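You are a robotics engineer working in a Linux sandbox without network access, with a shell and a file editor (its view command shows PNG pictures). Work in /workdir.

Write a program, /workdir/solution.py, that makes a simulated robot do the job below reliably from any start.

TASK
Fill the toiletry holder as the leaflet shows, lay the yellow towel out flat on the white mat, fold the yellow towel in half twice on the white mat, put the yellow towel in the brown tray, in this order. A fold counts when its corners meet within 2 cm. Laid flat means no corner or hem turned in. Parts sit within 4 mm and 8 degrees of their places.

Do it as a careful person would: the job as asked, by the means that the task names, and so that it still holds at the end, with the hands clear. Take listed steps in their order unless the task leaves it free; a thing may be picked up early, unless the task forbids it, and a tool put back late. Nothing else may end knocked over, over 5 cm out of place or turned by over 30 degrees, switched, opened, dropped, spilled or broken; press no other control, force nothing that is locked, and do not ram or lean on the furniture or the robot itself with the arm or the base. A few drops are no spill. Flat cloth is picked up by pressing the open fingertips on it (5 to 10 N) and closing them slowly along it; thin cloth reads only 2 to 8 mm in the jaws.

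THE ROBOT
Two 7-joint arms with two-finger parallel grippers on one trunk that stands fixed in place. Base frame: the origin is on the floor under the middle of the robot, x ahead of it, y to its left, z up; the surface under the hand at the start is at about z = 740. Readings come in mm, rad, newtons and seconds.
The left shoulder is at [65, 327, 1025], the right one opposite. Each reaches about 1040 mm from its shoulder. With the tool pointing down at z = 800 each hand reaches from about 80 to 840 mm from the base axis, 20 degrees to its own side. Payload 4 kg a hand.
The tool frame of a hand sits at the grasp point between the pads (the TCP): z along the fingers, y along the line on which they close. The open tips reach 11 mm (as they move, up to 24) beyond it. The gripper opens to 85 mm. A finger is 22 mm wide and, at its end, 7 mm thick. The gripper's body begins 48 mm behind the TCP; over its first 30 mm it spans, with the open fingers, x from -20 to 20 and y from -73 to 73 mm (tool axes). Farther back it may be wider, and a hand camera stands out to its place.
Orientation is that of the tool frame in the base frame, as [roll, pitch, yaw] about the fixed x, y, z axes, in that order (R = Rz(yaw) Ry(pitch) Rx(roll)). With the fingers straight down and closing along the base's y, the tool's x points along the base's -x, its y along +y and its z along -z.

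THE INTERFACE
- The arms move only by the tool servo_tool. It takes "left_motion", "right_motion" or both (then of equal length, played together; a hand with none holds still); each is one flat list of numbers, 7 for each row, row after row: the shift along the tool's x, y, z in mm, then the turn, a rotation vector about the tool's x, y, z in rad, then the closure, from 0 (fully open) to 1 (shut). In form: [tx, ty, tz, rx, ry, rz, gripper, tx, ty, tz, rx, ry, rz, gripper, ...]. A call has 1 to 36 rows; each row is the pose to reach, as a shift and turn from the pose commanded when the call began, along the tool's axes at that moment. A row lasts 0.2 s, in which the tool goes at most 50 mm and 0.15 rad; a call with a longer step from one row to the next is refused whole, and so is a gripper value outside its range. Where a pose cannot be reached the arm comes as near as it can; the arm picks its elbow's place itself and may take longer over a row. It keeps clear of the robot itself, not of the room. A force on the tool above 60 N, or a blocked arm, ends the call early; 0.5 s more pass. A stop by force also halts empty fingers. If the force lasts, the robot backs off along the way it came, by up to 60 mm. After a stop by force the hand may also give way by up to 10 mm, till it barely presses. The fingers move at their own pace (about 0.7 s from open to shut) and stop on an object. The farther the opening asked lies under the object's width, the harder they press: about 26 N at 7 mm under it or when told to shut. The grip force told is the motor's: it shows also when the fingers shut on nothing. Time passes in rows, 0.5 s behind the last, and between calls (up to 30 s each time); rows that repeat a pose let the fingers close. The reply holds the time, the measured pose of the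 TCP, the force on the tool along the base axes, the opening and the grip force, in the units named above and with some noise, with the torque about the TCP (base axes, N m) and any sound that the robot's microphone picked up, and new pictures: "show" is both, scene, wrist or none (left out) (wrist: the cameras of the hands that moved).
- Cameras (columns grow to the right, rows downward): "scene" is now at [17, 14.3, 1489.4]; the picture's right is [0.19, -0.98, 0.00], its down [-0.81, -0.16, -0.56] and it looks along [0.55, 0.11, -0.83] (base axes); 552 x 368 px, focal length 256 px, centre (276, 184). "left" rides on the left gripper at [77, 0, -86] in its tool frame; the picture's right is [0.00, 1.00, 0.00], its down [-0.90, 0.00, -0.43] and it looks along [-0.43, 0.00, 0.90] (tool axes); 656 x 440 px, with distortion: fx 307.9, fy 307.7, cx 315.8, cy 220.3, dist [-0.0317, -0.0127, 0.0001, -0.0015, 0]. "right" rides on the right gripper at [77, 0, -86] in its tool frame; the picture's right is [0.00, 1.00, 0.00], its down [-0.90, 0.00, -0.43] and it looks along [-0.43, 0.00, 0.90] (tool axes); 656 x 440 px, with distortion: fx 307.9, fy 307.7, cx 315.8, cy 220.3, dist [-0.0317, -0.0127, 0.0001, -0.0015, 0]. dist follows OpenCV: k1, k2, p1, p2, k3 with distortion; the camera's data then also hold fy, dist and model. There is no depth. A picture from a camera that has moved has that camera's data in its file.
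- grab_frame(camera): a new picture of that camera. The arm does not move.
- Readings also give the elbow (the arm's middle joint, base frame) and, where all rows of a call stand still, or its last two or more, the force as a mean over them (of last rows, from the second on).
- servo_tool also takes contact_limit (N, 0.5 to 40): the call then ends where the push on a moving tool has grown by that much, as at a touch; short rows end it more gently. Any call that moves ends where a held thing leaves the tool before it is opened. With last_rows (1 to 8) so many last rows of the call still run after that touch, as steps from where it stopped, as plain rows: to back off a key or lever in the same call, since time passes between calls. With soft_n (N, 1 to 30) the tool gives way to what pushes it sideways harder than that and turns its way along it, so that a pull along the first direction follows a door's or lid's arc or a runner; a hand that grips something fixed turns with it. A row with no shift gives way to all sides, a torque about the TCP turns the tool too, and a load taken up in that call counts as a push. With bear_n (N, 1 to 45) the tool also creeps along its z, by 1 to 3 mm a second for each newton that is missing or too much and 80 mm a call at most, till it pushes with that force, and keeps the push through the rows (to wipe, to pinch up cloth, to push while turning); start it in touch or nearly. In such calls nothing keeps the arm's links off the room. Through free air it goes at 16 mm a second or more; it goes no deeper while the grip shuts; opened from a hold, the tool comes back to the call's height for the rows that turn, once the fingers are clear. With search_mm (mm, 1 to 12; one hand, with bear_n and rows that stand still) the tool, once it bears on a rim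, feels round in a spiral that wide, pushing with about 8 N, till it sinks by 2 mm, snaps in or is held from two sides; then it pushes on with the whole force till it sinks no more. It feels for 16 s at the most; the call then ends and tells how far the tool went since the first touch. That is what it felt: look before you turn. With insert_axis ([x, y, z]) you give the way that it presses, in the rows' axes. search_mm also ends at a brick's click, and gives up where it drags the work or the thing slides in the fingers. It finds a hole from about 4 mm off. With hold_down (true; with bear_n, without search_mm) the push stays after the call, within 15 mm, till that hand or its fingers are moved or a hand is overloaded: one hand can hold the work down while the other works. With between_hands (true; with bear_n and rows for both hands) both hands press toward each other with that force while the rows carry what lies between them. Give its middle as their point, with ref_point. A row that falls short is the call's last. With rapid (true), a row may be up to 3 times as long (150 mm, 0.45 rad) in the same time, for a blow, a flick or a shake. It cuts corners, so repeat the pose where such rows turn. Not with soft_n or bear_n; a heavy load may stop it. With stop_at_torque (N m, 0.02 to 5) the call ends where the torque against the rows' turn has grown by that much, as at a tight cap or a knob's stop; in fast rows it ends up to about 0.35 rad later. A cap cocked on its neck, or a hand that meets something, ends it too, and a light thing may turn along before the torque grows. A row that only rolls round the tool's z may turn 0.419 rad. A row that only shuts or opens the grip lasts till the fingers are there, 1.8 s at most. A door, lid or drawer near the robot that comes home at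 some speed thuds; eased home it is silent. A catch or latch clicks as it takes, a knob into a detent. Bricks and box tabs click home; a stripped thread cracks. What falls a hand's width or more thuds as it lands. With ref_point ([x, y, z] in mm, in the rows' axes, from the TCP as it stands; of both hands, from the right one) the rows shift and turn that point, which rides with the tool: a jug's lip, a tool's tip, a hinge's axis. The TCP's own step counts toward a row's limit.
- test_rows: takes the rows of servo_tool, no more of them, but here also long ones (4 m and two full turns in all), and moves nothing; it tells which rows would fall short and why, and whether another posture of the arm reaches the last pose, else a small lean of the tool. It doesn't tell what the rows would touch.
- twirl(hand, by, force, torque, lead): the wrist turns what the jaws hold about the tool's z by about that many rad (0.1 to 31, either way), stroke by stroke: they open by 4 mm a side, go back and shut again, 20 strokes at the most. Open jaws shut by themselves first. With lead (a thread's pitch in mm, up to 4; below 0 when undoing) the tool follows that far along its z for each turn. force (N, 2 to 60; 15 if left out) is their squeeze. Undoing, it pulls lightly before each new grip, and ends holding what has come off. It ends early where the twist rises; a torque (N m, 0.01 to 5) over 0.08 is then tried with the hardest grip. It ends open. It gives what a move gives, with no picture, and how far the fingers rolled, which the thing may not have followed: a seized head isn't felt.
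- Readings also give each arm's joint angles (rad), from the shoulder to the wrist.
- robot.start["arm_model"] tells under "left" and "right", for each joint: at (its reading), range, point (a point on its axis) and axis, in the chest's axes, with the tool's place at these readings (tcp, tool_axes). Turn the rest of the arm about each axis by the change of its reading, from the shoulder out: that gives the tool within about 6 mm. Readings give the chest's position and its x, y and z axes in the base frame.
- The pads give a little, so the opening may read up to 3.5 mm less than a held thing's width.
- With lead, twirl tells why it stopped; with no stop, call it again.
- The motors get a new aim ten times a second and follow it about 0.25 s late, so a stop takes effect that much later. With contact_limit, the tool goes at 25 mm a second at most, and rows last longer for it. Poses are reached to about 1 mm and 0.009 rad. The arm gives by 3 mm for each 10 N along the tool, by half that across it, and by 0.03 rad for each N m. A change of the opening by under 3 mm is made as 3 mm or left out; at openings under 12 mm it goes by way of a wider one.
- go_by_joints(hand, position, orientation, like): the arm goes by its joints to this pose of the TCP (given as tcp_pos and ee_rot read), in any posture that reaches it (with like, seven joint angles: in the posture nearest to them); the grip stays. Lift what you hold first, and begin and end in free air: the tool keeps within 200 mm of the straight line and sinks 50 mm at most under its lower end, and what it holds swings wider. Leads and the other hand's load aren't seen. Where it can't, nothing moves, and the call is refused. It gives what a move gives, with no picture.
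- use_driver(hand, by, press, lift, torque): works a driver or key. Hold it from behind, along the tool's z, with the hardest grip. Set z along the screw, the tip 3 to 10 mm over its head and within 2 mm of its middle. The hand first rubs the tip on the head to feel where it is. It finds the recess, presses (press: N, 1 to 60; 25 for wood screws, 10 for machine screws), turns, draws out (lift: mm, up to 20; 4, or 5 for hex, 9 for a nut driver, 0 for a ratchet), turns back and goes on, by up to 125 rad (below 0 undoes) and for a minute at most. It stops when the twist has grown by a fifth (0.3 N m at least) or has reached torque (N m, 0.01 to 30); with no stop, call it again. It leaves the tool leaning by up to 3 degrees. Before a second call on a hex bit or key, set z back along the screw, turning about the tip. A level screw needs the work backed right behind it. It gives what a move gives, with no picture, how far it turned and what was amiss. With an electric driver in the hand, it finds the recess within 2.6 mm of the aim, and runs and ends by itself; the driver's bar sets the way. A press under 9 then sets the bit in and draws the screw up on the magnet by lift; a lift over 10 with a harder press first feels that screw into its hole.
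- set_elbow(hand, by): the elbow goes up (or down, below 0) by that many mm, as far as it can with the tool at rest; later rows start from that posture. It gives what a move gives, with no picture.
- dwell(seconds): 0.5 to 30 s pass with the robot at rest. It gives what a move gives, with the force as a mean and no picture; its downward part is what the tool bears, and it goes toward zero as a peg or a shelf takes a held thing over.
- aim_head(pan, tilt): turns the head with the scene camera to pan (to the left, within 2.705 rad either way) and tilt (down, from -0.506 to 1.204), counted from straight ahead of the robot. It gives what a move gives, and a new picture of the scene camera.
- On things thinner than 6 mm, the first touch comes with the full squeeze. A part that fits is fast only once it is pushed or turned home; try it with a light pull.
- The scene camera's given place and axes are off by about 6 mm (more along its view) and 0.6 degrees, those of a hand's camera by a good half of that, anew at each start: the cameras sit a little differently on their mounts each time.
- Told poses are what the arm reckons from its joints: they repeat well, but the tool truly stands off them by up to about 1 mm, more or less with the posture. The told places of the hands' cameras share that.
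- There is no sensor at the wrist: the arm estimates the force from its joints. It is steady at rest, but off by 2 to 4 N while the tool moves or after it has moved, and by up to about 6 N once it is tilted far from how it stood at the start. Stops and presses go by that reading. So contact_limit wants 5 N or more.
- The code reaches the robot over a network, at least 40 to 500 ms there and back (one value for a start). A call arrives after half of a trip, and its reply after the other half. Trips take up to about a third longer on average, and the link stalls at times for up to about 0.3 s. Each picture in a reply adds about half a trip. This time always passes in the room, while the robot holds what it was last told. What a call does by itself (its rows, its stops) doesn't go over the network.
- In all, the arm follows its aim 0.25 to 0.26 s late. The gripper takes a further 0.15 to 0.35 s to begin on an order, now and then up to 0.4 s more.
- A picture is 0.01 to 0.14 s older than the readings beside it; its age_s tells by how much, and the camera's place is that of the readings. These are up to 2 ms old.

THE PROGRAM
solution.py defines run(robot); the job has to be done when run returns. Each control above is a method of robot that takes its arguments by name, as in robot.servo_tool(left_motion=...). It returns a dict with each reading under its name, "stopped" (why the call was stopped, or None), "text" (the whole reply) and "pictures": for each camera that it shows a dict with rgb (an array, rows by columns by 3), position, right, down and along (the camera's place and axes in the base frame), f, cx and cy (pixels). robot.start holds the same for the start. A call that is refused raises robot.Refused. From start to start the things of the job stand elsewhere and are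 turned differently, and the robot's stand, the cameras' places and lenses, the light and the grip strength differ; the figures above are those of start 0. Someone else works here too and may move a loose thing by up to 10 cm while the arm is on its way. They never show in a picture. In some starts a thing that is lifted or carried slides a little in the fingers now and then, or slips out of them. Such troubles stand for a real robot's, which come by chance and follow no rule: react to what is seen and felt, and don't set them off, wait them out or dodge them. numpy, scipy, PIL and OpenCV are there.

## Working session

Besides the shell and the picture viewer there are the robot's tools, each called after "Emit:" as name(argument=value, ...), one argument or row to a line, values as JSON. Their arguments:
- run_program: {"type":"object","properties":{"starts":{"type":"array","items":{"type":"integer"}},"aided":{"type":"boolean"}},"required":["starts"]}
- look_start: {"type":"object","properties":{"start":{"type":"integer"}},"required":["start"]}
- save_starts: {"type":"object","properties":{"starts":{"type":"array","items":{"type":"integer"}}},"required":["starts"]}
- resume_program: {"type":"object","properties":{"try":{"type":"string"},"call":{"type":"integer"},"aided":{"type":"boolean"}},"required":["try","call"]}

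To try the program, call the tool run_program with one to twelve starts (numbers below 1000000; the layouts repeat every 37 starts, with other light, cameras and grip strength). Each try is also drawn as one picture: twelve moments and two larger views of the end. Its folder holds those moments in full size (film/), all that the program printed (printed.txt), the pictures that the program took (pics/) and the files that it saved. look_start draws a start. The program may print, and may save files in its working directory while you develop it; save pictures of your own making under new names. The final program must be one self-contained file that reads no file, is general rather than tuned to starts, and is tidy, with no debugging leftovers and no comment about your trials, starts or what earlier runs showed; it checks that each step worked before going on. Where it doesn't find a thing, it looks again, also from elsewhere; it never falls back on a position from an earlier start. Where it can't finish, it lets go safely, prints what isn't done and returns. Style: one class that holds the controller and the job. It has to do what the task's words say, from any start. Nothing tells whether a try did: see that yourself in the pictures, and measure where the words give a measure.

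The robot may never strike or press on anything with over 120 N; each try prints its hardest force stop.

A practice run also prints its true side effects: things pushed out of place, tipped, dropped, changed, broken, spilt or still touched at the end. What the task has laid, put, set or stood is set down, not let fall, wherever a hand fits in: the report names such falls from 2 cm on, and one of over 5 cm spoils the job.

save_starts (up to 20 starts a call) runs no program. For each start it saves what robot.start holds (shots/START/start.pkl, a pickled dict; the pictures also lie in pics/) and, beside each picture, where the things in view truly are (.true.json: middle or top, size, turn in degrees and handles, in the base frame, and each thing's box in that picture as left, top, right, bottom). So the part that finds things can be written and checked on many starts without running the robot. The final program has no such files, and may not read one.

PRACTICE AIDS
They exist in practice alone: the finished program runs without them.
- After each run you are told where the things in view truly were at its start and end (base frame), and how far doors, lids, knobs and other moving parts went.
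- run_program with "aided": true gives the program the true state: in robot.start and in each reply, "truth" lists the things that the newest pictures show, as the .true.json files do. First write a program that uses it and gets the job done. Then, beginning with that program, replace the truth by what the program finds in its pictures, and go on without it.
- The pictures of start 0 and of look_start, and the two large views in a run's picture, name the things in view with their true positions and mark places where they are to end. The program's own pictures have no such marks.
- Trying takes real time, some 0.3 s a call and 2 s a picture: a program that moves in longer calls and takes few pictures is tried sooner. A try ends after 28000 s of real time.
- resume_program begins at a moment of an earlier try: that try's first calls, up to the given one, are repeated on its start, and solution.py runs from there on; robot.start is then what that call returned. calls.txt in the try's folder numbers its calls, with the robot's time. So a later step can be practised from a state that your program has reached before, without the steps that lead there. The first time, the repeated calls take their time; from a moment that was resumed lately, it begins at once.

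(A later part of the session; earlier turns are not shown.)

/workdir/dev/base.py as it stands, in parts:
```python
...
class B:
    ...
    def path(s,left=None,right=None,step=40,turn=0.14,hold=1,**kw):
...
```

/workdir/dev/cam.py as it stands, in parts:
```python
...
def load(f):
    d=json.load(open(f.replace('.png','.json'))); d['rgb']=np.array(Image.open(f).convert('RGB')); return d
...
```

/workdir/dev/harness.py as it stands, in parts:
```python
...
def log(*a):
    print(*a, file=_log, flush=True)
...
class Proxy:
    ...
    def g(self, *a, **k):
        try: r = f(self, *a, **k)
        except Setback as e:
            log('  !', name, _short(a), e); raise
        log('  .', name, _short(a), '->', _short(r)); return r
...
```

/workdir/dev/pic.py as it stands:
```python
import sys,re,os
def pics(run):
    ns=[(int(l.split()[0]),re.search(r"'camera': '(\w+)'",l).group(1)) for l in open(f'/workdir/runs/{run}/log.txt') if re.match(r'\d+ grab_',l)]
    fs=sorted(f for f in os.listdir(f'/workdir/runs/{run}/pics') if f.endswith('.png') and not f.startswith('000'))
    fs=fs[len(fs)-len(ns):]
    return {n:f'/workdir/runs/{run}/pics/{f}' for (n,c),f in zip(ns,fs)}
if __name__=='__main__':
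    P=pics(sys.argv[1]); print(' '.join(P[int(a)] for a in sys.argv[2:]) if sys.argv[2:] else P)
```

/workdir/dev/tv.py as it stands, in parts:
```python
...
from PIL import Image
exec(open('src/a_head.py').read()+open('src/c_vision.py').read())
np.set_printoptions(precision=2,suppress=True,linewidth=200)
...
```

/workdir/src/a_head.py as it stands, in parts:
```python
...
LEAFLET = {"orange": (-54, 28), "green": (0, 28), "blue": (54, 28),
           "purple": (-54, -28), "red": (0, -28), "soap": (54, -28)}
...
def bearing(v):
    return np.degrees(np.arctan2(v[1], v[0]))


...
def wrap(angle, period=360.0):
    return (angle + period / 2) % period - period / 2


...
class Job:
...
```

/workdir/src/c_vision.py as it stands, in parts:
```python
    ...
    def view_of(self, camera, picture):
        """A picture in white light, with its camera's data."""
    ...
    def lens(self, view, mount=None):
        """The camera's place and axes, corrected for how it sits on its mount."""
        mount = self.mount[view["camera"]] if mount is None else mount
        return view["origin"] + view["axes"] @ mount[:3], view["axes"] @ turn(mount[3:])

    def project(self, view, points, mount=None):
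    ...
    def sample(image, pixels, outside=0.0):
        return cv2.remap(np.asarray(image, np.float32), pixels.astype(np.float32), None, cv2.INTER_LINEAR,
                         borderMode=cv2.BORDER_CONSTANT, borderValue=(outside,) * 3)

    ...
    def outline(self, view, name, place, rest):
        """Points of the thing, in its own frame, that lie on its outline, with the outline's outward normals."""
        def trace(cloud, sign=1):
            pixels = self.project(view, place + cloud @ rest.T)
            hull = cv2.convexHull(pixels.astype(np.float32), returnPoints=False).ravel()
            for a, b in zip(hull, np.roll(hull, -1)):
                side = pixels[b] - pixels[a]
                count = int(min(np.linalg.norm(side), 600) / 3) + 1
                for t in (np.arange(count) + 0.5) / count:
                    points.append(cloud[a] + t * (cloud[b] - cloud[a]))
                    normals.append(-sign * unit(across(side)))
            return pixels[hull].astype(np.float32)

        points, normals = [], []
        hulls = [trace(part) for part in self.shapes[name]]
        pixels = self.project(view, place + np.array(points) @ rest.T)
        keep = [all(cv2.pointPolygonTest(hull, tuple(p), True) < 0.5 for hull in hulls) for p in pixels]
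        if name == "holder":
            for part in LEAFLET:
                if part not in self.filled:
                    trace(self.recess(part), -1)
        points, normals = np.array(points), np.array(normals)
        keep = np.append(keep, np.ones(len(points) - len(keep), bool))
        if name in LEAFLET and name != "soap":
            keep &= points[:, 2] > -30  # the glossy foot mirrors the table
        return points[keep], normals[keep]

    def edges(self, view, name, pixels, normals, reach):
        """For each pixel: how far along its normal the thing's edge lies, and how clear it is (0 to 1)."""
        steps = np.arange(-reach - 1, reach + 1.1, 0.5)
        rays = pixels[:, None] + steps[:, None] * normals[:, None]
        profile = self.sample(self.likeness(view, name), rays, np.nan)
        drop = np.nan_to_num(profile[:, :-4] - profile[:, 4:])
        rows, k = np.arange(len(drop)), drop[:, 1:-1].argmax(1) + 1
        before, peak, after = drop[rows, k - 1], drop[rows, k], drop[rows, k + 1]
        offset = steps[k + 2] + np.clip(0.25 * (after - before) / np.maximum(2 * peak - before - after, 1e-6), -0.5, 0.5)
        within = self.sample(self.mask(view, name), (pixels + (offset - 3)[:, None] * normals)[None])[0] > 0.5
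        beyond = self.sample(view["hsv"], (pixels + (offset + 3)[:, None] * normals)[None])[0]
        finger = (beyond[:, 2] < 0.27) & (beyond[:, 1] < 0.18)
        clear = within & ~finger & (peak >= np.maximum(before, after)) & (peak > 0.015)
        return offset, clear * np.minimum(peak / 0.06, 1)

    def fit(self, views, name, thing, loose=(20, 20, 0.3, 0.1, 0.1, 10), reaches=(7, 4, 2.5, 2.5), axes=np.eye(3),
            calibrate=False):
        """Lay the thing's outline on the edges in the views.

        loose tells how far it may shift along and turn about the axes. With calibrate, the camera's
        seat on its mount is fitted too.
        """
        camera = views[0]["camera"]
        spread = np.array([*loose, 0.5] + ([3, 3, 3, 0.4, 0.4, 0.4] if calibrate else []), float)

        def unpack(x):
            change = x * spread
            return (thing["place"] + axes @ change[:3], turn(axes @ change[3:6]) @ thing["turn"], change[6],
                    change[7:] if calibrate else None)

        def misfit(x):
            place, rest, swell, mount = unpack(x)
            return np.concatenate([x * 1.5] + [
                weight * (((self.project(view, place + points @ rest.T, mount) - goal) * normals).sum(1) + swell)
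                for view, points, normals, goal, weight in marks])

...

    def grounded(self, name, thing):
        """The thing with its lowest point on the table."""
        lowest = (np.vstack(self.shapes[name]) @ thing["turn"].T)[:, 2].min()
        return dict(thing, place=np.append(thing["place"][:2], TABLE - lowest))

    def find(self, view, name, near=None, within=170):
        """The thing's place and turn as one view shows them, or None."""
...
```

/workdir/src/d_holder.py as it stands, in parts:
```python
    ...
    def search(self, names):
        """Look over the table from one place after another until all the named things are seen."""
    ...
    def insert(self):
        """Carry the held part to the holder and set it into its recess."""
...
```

View /workdir/runs/029_start2/film.png

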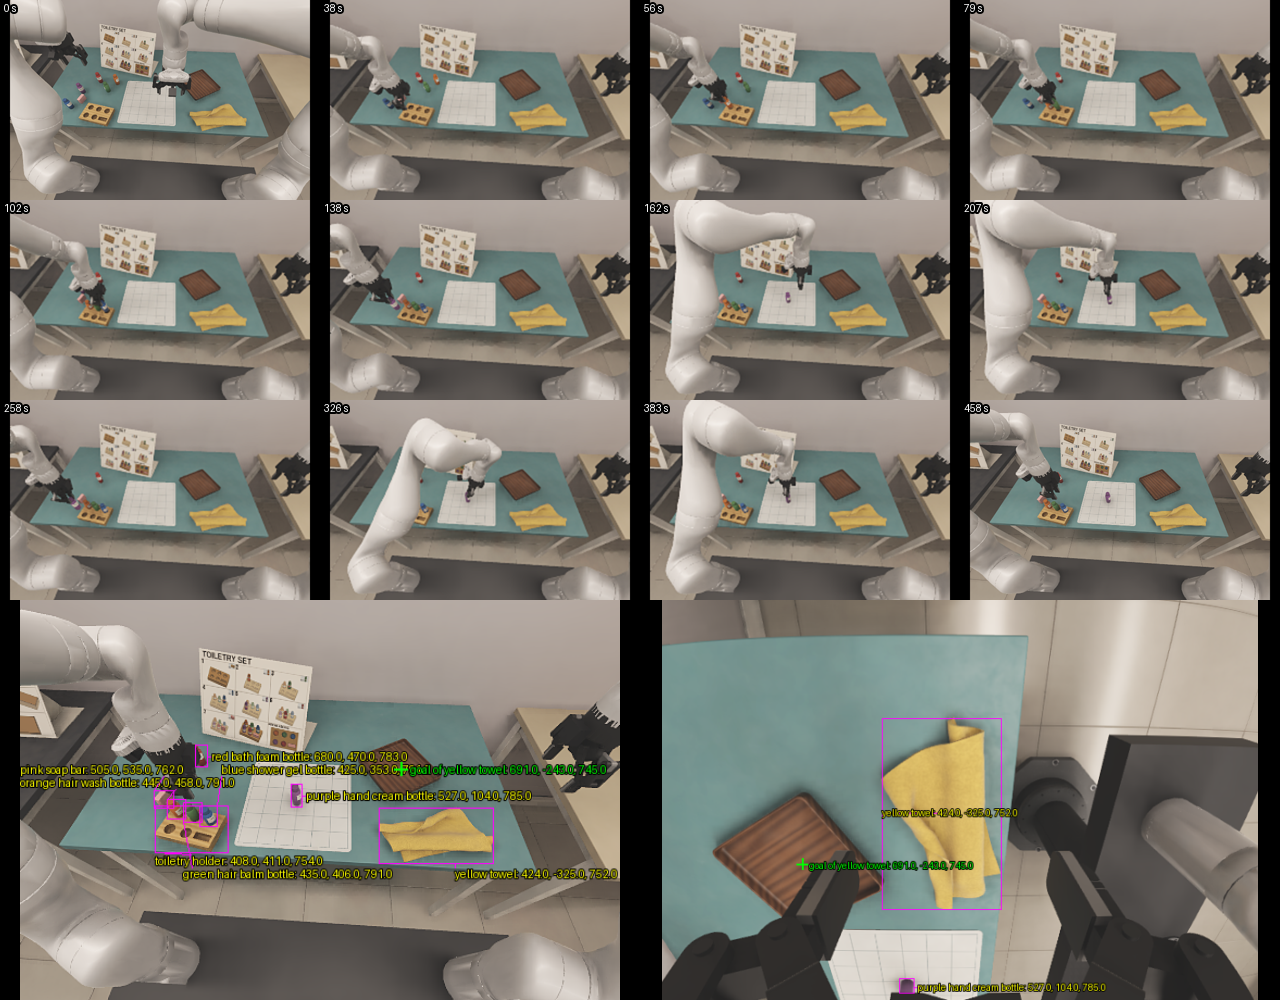

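```bash
cd /workdir && cat > dev/slides.py <<'E'
import re,sys,numpy as np
for f in sys.argv[1:]:
    out=[];cur=None;p=None;w=85
    for l in open(f):
        m=re.match(r'(\d+) servo .*? l n\d+ p\[(.*?)\] F.*? w([\d.]+) g([\d.]+)',l)
        if m:
            p=np.array(eval(m.group(2)));w=float(m.group(3));g=float(m.group(4))
            if not(g>8 and 15<w<34): cur=None
            elif cur is None: cur=[];out.append((m.group(1),cur))
        m=re.match(r'\s+TRUE (\w+) .*?\[(.*?)\] (\S+) (\S+)',l)
        if m and cur is not None and m.group(1)!='toiletry':
            d=np.linalg.norm(np.array(eval(m.group(2)))-p)
            if d<75: cur.append((m.group(1),d,int(m.group(4))))
    print(f.split('/')[1],' '.join('%s:%s%.0f..%.0f/t%d'%(n,c[0][0][0],min(x[1] for x in c),max(x[1] for x in c),max(x[2] for x in c)) for n,c in out if c))
E
python3 dev/slides.py runs/029*/log.txt runs/028*/log.txt;  f(){ sed -E 's/, \[\[.*\]\]\] ->/ ->/; s/\[[0-9., ]+\], \[[0-9., ]+\]\]? ->/->/' | cut -c1-200; }; grep -A22 -m1 "purple does not go in" runs/029_start29/log.txt | f | grep -v "fit \["; grep -h "take \[soap" -A16 runs/029_start3/log.txt | f | grep -v holder, | head -20
```

```text
029_start1 17:o49..50/t1 32:g51..52/t2 48:b52..52/t1 63:p50..51/t7 84:r50..51/t1 99:p35..36/t0
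029_start10 33:o49..50/t2 66:g49..72/t2
029_start16 17:o49..49/t2 32:g49..50/t7 48:b49..50/t1 63:p49..69/t9 79:r51..52/t2 94:p34..35/t2
029_start2 17:o50..51/t1 32:g49..50/t1 47:b49..51/t10 63:p49..58/t14 86:p51..58/t16 109:p49..50/t12 132:p49..51/t9 155:p49..55/t15 178:p50..57/t14 201:p50..56/t12 224:p50..56/t11
029_start27 17:o49..50/t1 32:g50..50/t2 47:b49..50/t10 63:p50..50/t0
029_start29 17:o49..50/t0 32:g49..50/t0 47:b49..74/t2 62:p48..50/t27
029_start3 17:o49..49/t0 32:g51..52/t1 47:b48..72/t0 62:p49..49/t19 85:p48..74/t10 107:r49..49/t0 122:p34..37/t20 142:p48..49/t0
029_start6 19:o49..49/t2 34:g52..53/t1 49:b49..74/t2 71:p51..52/t1 86:r52..54/t6 102:p36..39/t24
028_start0 21:o48..48/t1 35:g48..50/t0 49:b57..58/t1 63:p48..75/t1 77:r48..49/t1 91:p37..70/t1
028_start13 21:o50..51/t0 35:g52..52/t1 49:b50..50/t1 63:p52..52/t1 77:r50..50/t0 91:p38..38/t0
028_start27 17:o49..50/t1 31:g55..56/t1 45:b49..50/t1 59:p50..50/t1
028_start6 19:o49..50/t2 33:g52..53/t1 47:b49..49/t2 61:p55..55/t2 75:r49..50/t2 89:p36..37/t2
  ! insert [] the purple does not go in
84 servo  l n6 p[504.0, 371.2, 957.7] F[-0.3, -0.3, -1.6] w23.9 g44.3  204.6 316
      TRUE toiletry holder [522.0, 344.0, 754.0] -98.0 0
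      TRUE orange hair wash bottle [557.0, 393.0, 791.0] 157.0 0
      TRUE green hair balm bottle [549.0, 340.0, 791.0] -12.0 0
      TRUE purple hand cream bottle [503.0, 389.0, 912.0] -155.0 21
85 servo  l n17 p[624.7, -88.1, 852.4] F[0.1, -2.0, -1.7] w23.9 g44.7  208.8 322
      TRUE purple hand cream bottle [642.0, -85.0, 806.0] 122.0 21
86 grab_ {'camera': 'left'}   None 323
      TRUE purple hand cream bottle [642.0, -84.0, 807.0] 122.0 21
87 servo {'contact_limit': 5} l n17 p[622.5, -88.0, 830.6] F[-1.3, -0.8, 1.3] w23.9 g44.7 row 11 (left hand): the force on the tool changed by as muc 212.6 329
      TRUE purple hand cream bottle [644.0, -84.0, 787.0] 121.0 27
88 servo  l n3 p[622.5, -88.0, 830.6] F[-1.5, -0.7, 0.9] w35.6 g0.0  214.5 331
      TRUE purple hand cream bottle [618.0, -88.0, 758.0] 100.0 90
89 servo  l n5 p[622.0, -87.6, 906.6] F[0.1, -1.2, 0.0] w35.6 g0.1  216.3 333
  . set_down [] -> None
90 servo  l n15 p[526.6, 251.2, 974.2] F[-0.2, -1.3, -0.5] w35.6 g0.1  220.1 336
91 grab_ {'camera': 'left'}   None 338
  . find [<left 91>, holder, [525.9 328.7 753.9], 220] -> {[520.9 344.6 753.9] yaw -98.0 tilt 0.0 score 0.41 support 0.97}
  . take [soap] -> None
123 servo  l n14 p[435.3, 486.7, 907.5] F[-1.7, 3.6, -3.0] w19.9 g40.4  275.2 387
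      TRUE pink soap bar [433.0, 468.0, 878.0] 83.0 0
124 grab_ {'camera': 'left'}   None 388
  . fit [[<left 124>], soap, {[432.9 468.7 876.3] yaw 82.6 tilt 0.1 }, -> {[433.3 468.7 876.3] yaw 82.7 tilt 0.1 support 0.58}
  . fit [[<left 124>], soap, {[432.9 468.7 876.3] yaw 82.6 tilt 0.1 }, -> {[433.2 468.1 876.2] yaw 82.7 tilt 2.9 support 0.61}
125 servo  l n29 p[559.9, 460.0, 1114.2] F[-1.7, 2.5, -0.9] w19.9 g40.9  282.9 399
      TRUE pink soap bar [560.0, 468.0, 1081.0] -90.0 20
126 grab_ {'camera': 'left'}   None 400
  . find [<left 126>, holder] -> {[466.4 519.7 754. ] yaw -97.2 tilt 0.0 score 0.61 support 0.70}
  . track_holder [<left 124>] -> True
127 servo  l n28 p[435.3, 487.6, 836.7] F[-1.2, 2.6, 0.3] w19.9 g40.9  290.7 412
      TRUE pink soap bar [433.0, 469.0, 808.0] 83.0 0
128 grab_ {'camera': 'left'}   None 413
```

```bash
cd /workdir && cat dev/cam.py dev/tv4.py; python3 - <<'E'
import re
s=open('src/c_vision.py').read()
old=s[s.index("        points, normals = np.array(points), np.array(normals)\n        keep = np.append"):s.index("    def edges(")]
new='''        points, normals = np.array(points), np.array(normals)
        keep = np.append(keep, np.ones(len(points) - len(keep), bool))
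        if name in LEAFLET and name != "soap":
            keep &= points[:, 2] > -30  # the glossy foot mirrors the table
        keep &= ~self.hidden(view, name, place + points @ rest.T)
        return points[keep], normals[keep]

    def hidden(self, view, name, points):
        """Which points lie outside the picture, behind the fingers, or behind a part other than the named one."""
        pixels, origin = self.project(view, points), self.lens(view)[0]
        _, saturation, value = self.sample(view["hsv"], pixels[None])[0].T
        hidden = (value < 0.2) | ((value < 0.34) & (saturation < 0.15))
        for other, part in self.seen.items():
            if other in LEAFLET and other != name:
                cloud = part["place"] + np.vstack(self.shapes[other]) @ part["turn"].T
                hull = cv2.convexHull(self.project(view, cloud).astype(np.float32))
                behind = np.linalg.norm(points - origin, axis=1) > np.linalg.norm(part["place"] - origin) - 15
                hidden[behind] |= np.array([cv2.pointPolygonTest(hull, tuple(p), True) > -2 for p in pixels[behind]], bool)
        return hidden

'''
s=s.replace(old,new)
old=s[s.index("        def misfit(x):"):s.index("    def grounded(")]
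new='''        def gaps(x):
            place, rest, swell, mount = unpack(x)
            return np.concatenate([
                weight * (((self.project(view, place + points @ rest.T, mount) - goal) * normals).sum(1) + swell)
                for view, points, normals, goal, weight in marks])

        def misfit(x):
            gap = gaps(x)
            return np.append(2.5 * x, np.sign(gap) * tolerance * np.sqrt(np.log1p((gap / tolerance) ** 2)))

        x = np.zeros(len(spread))
        x[7:] = self.mount[camera][:len(x) - 7] / spread[7:]
        for reach in reaches:
            place, rest = unpack(x)[:2]
            marks, total, tolerance = [], 0, max(reach / 3, 0.8)
            for view in views:
                points, normals = self.outline(view, name, place, rest)
                if len(points):
                    pixels = self.project(view, place + points @ rest.T)
                    offset, weight = self.edges(view, name, pixels, normals, reach)
                    goal, good = pixels + offset[:, None] * normals, weight > 0
                    marks.append((view, points[good], normals[good], goal[good], weight[good]))
                    total += len(points)
            if total < 8:
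                return dict(thing, support=0)
            x = least_squares(misfit, x, max_nfev=15).x
            if calibrate:
                self.mount[camera] = unpack(x)[3]
        place, rest = unpack(x)[:2]
        return dict(thing, place=place, turn=rest, support=(abs(gaps(x)) < 1).sum() / total)

'''
s=s.replace(old,new)
s=s.replace("[3, 3, 3, 0.4, 0.4, 0.4]","[3, 3, 5, 0.4, 0.4, 0.4]")
open('src/c_vision.py','w').write(s)
E
cat > dev/off.py <<'E'
import sys,glob,json,re,pickle,numpy as np,cv2
sys.path.insert(0,'/workdir/dev')
from cam import load
from pic import pics
exec(''.join(open(f).read() for f in sorted(glob.glob('/workdir/src/*.py'))))
np.set_printoptions(precision=1,suppress=True,linewidth=200)
class R:
    start=pickle.load(open('/workdir/shots/0/start.pkl','rb'))
    Refused=Exception
def truth(start):
    T={}
    for f in glob.glob(f'/workdir/shots/{start%37}/pics/*.true.json')+glob.glob(f'/workdir/shots/{start%37}/*.true.json'):
        d=json.load(open(f)); d=d['things'] if isinstance(d,dict) else d
        for t in d: T.setdefault(t['name'],t)
    return T
E
cat > dev/t1.py <<'E'
exec(open('/workdir/dev/off.py').read())
from multiprocessing import Pool
def one(st):
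    run=f'029_start{st}'; P=pics(run); L=open(f'/workdir/runs/{run}/log.txt').read(); T=truth(st)
    cal=[int(a) for a in re.search(r'fit \[\[<left (\d+)>, <left (\d+)>, <left (\d+)>\], holder',L).groups()]
    pairs=[(int(a),int(b),c) for a,b,c in re.findall(r'fit \[\[<left (\d+)>, <left (\d+)>\], (\w+)',L)]
    seen=set(); pairs=[p for p in pairs if not(p[2] in seen or seen.add(p[2]))]
    out=[]
    for mode in ('none','rolls','wide'):
        j=Job(R); V={n:j.view_of('left',load(P[n])) for n in sorted(P) if n<=cal[-1] or any(n in p for p in pairs)}
        h=j.find(V[cal[1]],'holder')
        views=[V[n] for n in V if n in cal or (mode=='wide' and n<cal[0])]
        if mode!='none':
            for reaches in ((20,12,6),(6,3,2.5)):
                h=j.fit(views,'holder',j.grounded('holder',h),(20,20,0.1,1,1,10),reaches,calibrate=True)
        E=[]
        for a,b,c in pairs:
            t=j.find(V[a],c); t=j.fit([V[a],V[b]],c,t,(5,5,1,.1,.1,5),(4,3,2.5))
            tr=[v for k,v in T.items() if c in k and 'centre' in v]
            if tr: E.append(t['place']-tr[0]['centre'])
        out.append(f"{st} {mode} {j.mount['left'].round(2).tolist()} holder {h['place']-T['toiletry holder']['centre']} yaw {wrap(bearing(h['turn'][:,0])-T['toiletry holder']['yaw'],180):.1f} parts mean {np.mean(E,0)} sd {np.std(E,0)}")
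    return '\n'.join(out)
with Pool(4) as p: print('\n'.join(p.map(one,[1,2,3,6,10,16,27,29])))
E
nproc; python3 dev/t1.py
```

```text
import numpy as np, cv2, json
from PIL import Image
def load(f):
    d=json.load(open(f.replace('.png','.json'))); d['rgb']=np.array(Image.open(f).convert('RGB')); return d
def project(c,P):
    P=np.asarray(P,float)-np.array(c['position'])
    z=P@np.array(c['along']); x=P@np.array(c['right'])/z; y=P@np.array(c['down'])/z
    k=c.get('dist')
    if k is not None:
        r=x*x+y*y; m=1+k[0]*r+k[1]*r*r+k[4]*r**3
        x,y=x*m+2*k[2]*x*y+k[3]*(r+2*x*x),y*m+k[2]*(r+2*y*y)+2*k[3]*x*y
    return np.stack([c['cx']+c['f']*x,c['cy']+c.get('fy',c['f'])*y],-1)
def ortho(c,x0,x1,y0,y1,z,s=1.0):
    X,Y=np.meshgrid(np.arange(x1,x0,-s),np.arange(y1,y0,-s),indexing='ij')
    uv=project(c,np.stack([X,Y,np.full_like(X,z)],-1)).astype(np.float32)
    return cv2.remap(c['rgb'],uv[...,0],uv[...,1],cv2.INTER_CUBIC)
def grid(im,x1,y1,s,step=20):
    im=im.copy()
    for x in range(int(x1)//step*step,int(x1-im.shape[0]*s),-step):
        r=int((x1-x)/s); cv2.line(im,(0,r),(8,r),(255,0,0),1); cv2.putText(im,str(x),(10,r+4),0,0.35,(255,0,0))
    for y in range(int(y1)//step*step,int(y1-im.shape[1]*s),-step):
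        c=int((y1-y)/s); cv2.line(im,(c,0),(c,8),(255,0,0),1); cv2.putText(im,str(y),(c-10,20),0,0.35,(255,0,0))
    return im
import sys,glob,time,json; sys.path.insert(0,'dev')
from cam import load
exec(''.join(open(f).read() for f in sorted(glob.glob('src/*.py'))))
np.set_printoptions(precision=1,suppress=True,linewidth=200)
class R: start={}
for s in (27,6,13):
    F=sorted(glob.glob(f'runs/028_start{s}/pics/*left.png')); j=Job(R); j.view_of('left',load(F[1])); v=j.view_of('left',load(F[-2]))
    j.filled=list(LEAFLET)[:3 if s==27 else 5]; t=j.find(v,'holder'); print(t and (t['place'],bearing(t['turn'][:,0]),t['score'],t['support']))
# grip planning on all layouts
for i in range(37):
    T=json.load(open(f'shots/{i}/pics/000_scene.true.json'))['things']; j=Job(R)
    for t in T:
        n=t['name']; k=n.split()[0] if 'bottle' in n else next((k for k in('soap','holder','mat') if k in n),None)
        if k: j.seen[k]=dict(place=np.array(t.get('centre',t.get('top')),float),turn=turn(t['yaw']*UP))
    out=[]; t0=time.time()
    for n in LEAFLET:
        if n not in j.seen: continue
        th=j.seen[n]; g=j.best_grip(n,th); h=dict(th,grip=g,width=g[6]-20); m,r=j.best_roll(n,h,*j.destination(n,th)); p=j.carried(h,j.seat(n),r)
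        out.append('%d/%d>%d(%.0f,%.0f)'%(g[3],np.linalg.norm(g[4:6]),p[3],j.merit(g,n),m)); j.seen[n]=j.seat(n)
    print(i,' '.join(out),'%.1f'%(time.time()-t0))
2
1 none [0.0, 0.0, 0.0, 0.0, 0.0, 0.0] holder [ 0.4 -1.   0.4] yaw 0.2 parts mean [-0.2 -1.1  0.4] sd [0.3 0.7 0.2]
1 rolls [-0.14, 1.16, 1.51, 0.25, 0.08, 0.04] holder [ 0.2 -1.4  0.4] yaw 0.2 parts mean [-0.4 -1.5  0.2] sd [0.4 0.5 0.2]
1 wide [-0.21, 1.37, 1.47, 0.29, 0.1, 0.06] holder [ 0.2 -1.4  0.4] yaw 0.2 parts mean [-0.4 -1.5  0.2] sd [0.4 0.5 0.2]
2 none [0.0, 0.0, 0.0, 0.0, 0.0, 0.0] holder [-0.1  4.4  0.4] yaw 0.1 parts mean [-4.8  2.6  0.6] sd [0.4 0.3 0.1]
2 rolls [3.38, 0.25, 4.72, -0.16, 0.1, -0.04] holder [-0.6 -0.7  0.2] yaw 0.5 parts mean [-1.2 -0.2  0.3] sd [0.3 0.3 0.2]
2 wide [4.01, 0.02, 4.76, -0.21, -0.04, -0.2] holder [-0.6 -0.6  0.1] yaw 0.6 parts mean [-1.1 -0.2  0.2] sd [0.3 0.3 0.2]
3 none [0.0, 0.0, 0.0, 0.0, 0.0, 0.0] holder [ 1.9  4.2 -0.6] yaw 0.0 parts mean [-0.8  2.9 -0.7] sd [3.  2.  0.4]
3 rolls [2.36, 3.2, -0.44, -0.15, 0.14, 0.0] holder [-0.4  0.2  0.2] yaw 0.1 parts mean [-0.1  0.4 -0.3] sd [0.3 0.3 0.2]
3 wide [2.32, 3.37, -0.49, -0.11, 0.13, 0.13] holder [-0.4  0.2  0.3] yaw -0.1 parts mean [-0.   0.4 -0.3] sd [0.3 0.3 0.2]
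6 none [0.0, 0.0, 0.0, 0.0, 0.0, 0.0] holder [ 2.1  0.4 -1.9] yaw 0.4 parts mean [ 0.8  1.  -0.5] sd [1.5 1.3 0.5]
6 rolls [0.32, 3.4, -0.08, 0.21, 0.12, 0.05] holder [-0.1 -0.2 -0.4] yaw 0.4 parts mean [-0.2 -0.7 -0. ] sd [0.5 0.5 0.2]
6 wide [0.79, 2.81, 0.02, 0.09, -0.02, 0.26] holder [-0.1 -0.2 -0.5] yaw 0.2 parts mean [ 0.  -0.6 -0.2] sd [0.5 0.6 0.3]
10 none [0.0, 0.0, 0.0, 0.0, 0.0, 0.0] holder [ 0.8  0.7 -2.1] yaw -0.7 parts mean [ 1.1  0.8 -1. ] sd [0.3 0.2 0.2]
10 rolls [0.19, 0.45, -1.54, 0.01, 0.05, 0.1] holder [ 1.3  0.2 -0.6] yaw -0.5 parts mean [ 1.5  1.1 -0.6] sd [0.2 0.2 0. ]
10 wide [0.01, 0.1, -1.58, -0.08, 0.11, 0.0] holder [ 1.3  0.2 -0.5] yaw -0.4 parts mean [ 1.4  1.1 -0.6] sd [0.3 0.2 0. ]
16 none [0.0, 0.0, 0.0, 0.0, 0.0, 0.0] holder [ 4.   1.4 -1.3] yaw -0.3 parts mean [1.2 2.8 1. ] sd [1.9 1.9 0.1]
16 rolls [0.39, 2.63, 3.76, -0.01, 0.06, -0.02] holder [ 0.6  0.4 -0.4] yaw -0.1 parts mean [ 0.5  0.2 -0.1] sd [0.3 0.3 0.3]
16 wide [-0.02, 2.18, 3.68, -0.13, 0.19, -0.24] holder [ 0.6  0.4 -0.4] yaw 0.1 parts mean [ 0.4  0.2 -0.2] sd [0.3 0.3 0.4]
27 none [0.0, 0.0, 0.0, 0.0, 0.0, 0.0] holder [ 1.3  0.4 -0.7] yaw -1.0 parts mean [0.5 1.4 0.6] sd [0.6 1.5 0.2]
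27 rolls [1.0, 0.16, 6.53, -0.16, 0.04, -0.03] holder [ 1.1 -1.3  0.3] yaw -0.4 parts mean [ 0.8 -0.9 -0.4] sd [0.5 0.5 0.2]
27 wide [0.61, -0.15, 6.52, -0.24, 0.16, -0.21] holder [ 1.1 -1.3  0.2] yaw -0.2 parts mean [ 0.8 -0.9 -0.4] sd [0.5 0.5 0.2]
29 none [0.0, 0.0, 0.0, 0.0, 0.0, 0.0] holder [-0.1 -1.3  0.1] yaw -0.4 parts mean [-0.   4.5  0.5] sd [0.3 3.3 0.2]
29 rolls [-0.7, 0.79, 11.87, -0.06, -0.18, -0.07] holder [-0.9 -0.5  0.2] yaw -0.0 parts mean [-0.9  0.  -0.3] sd [0.2 0.5 0.3]
29 wide [-0.68, 0.49, 11.82, -0.13, -0.18, -0.1] holder [-0.9 -0.5  0.3] yaw 0.0 parts mean [-0.9  0.  -0.3] sd [0.2 0.5 0.3]
```

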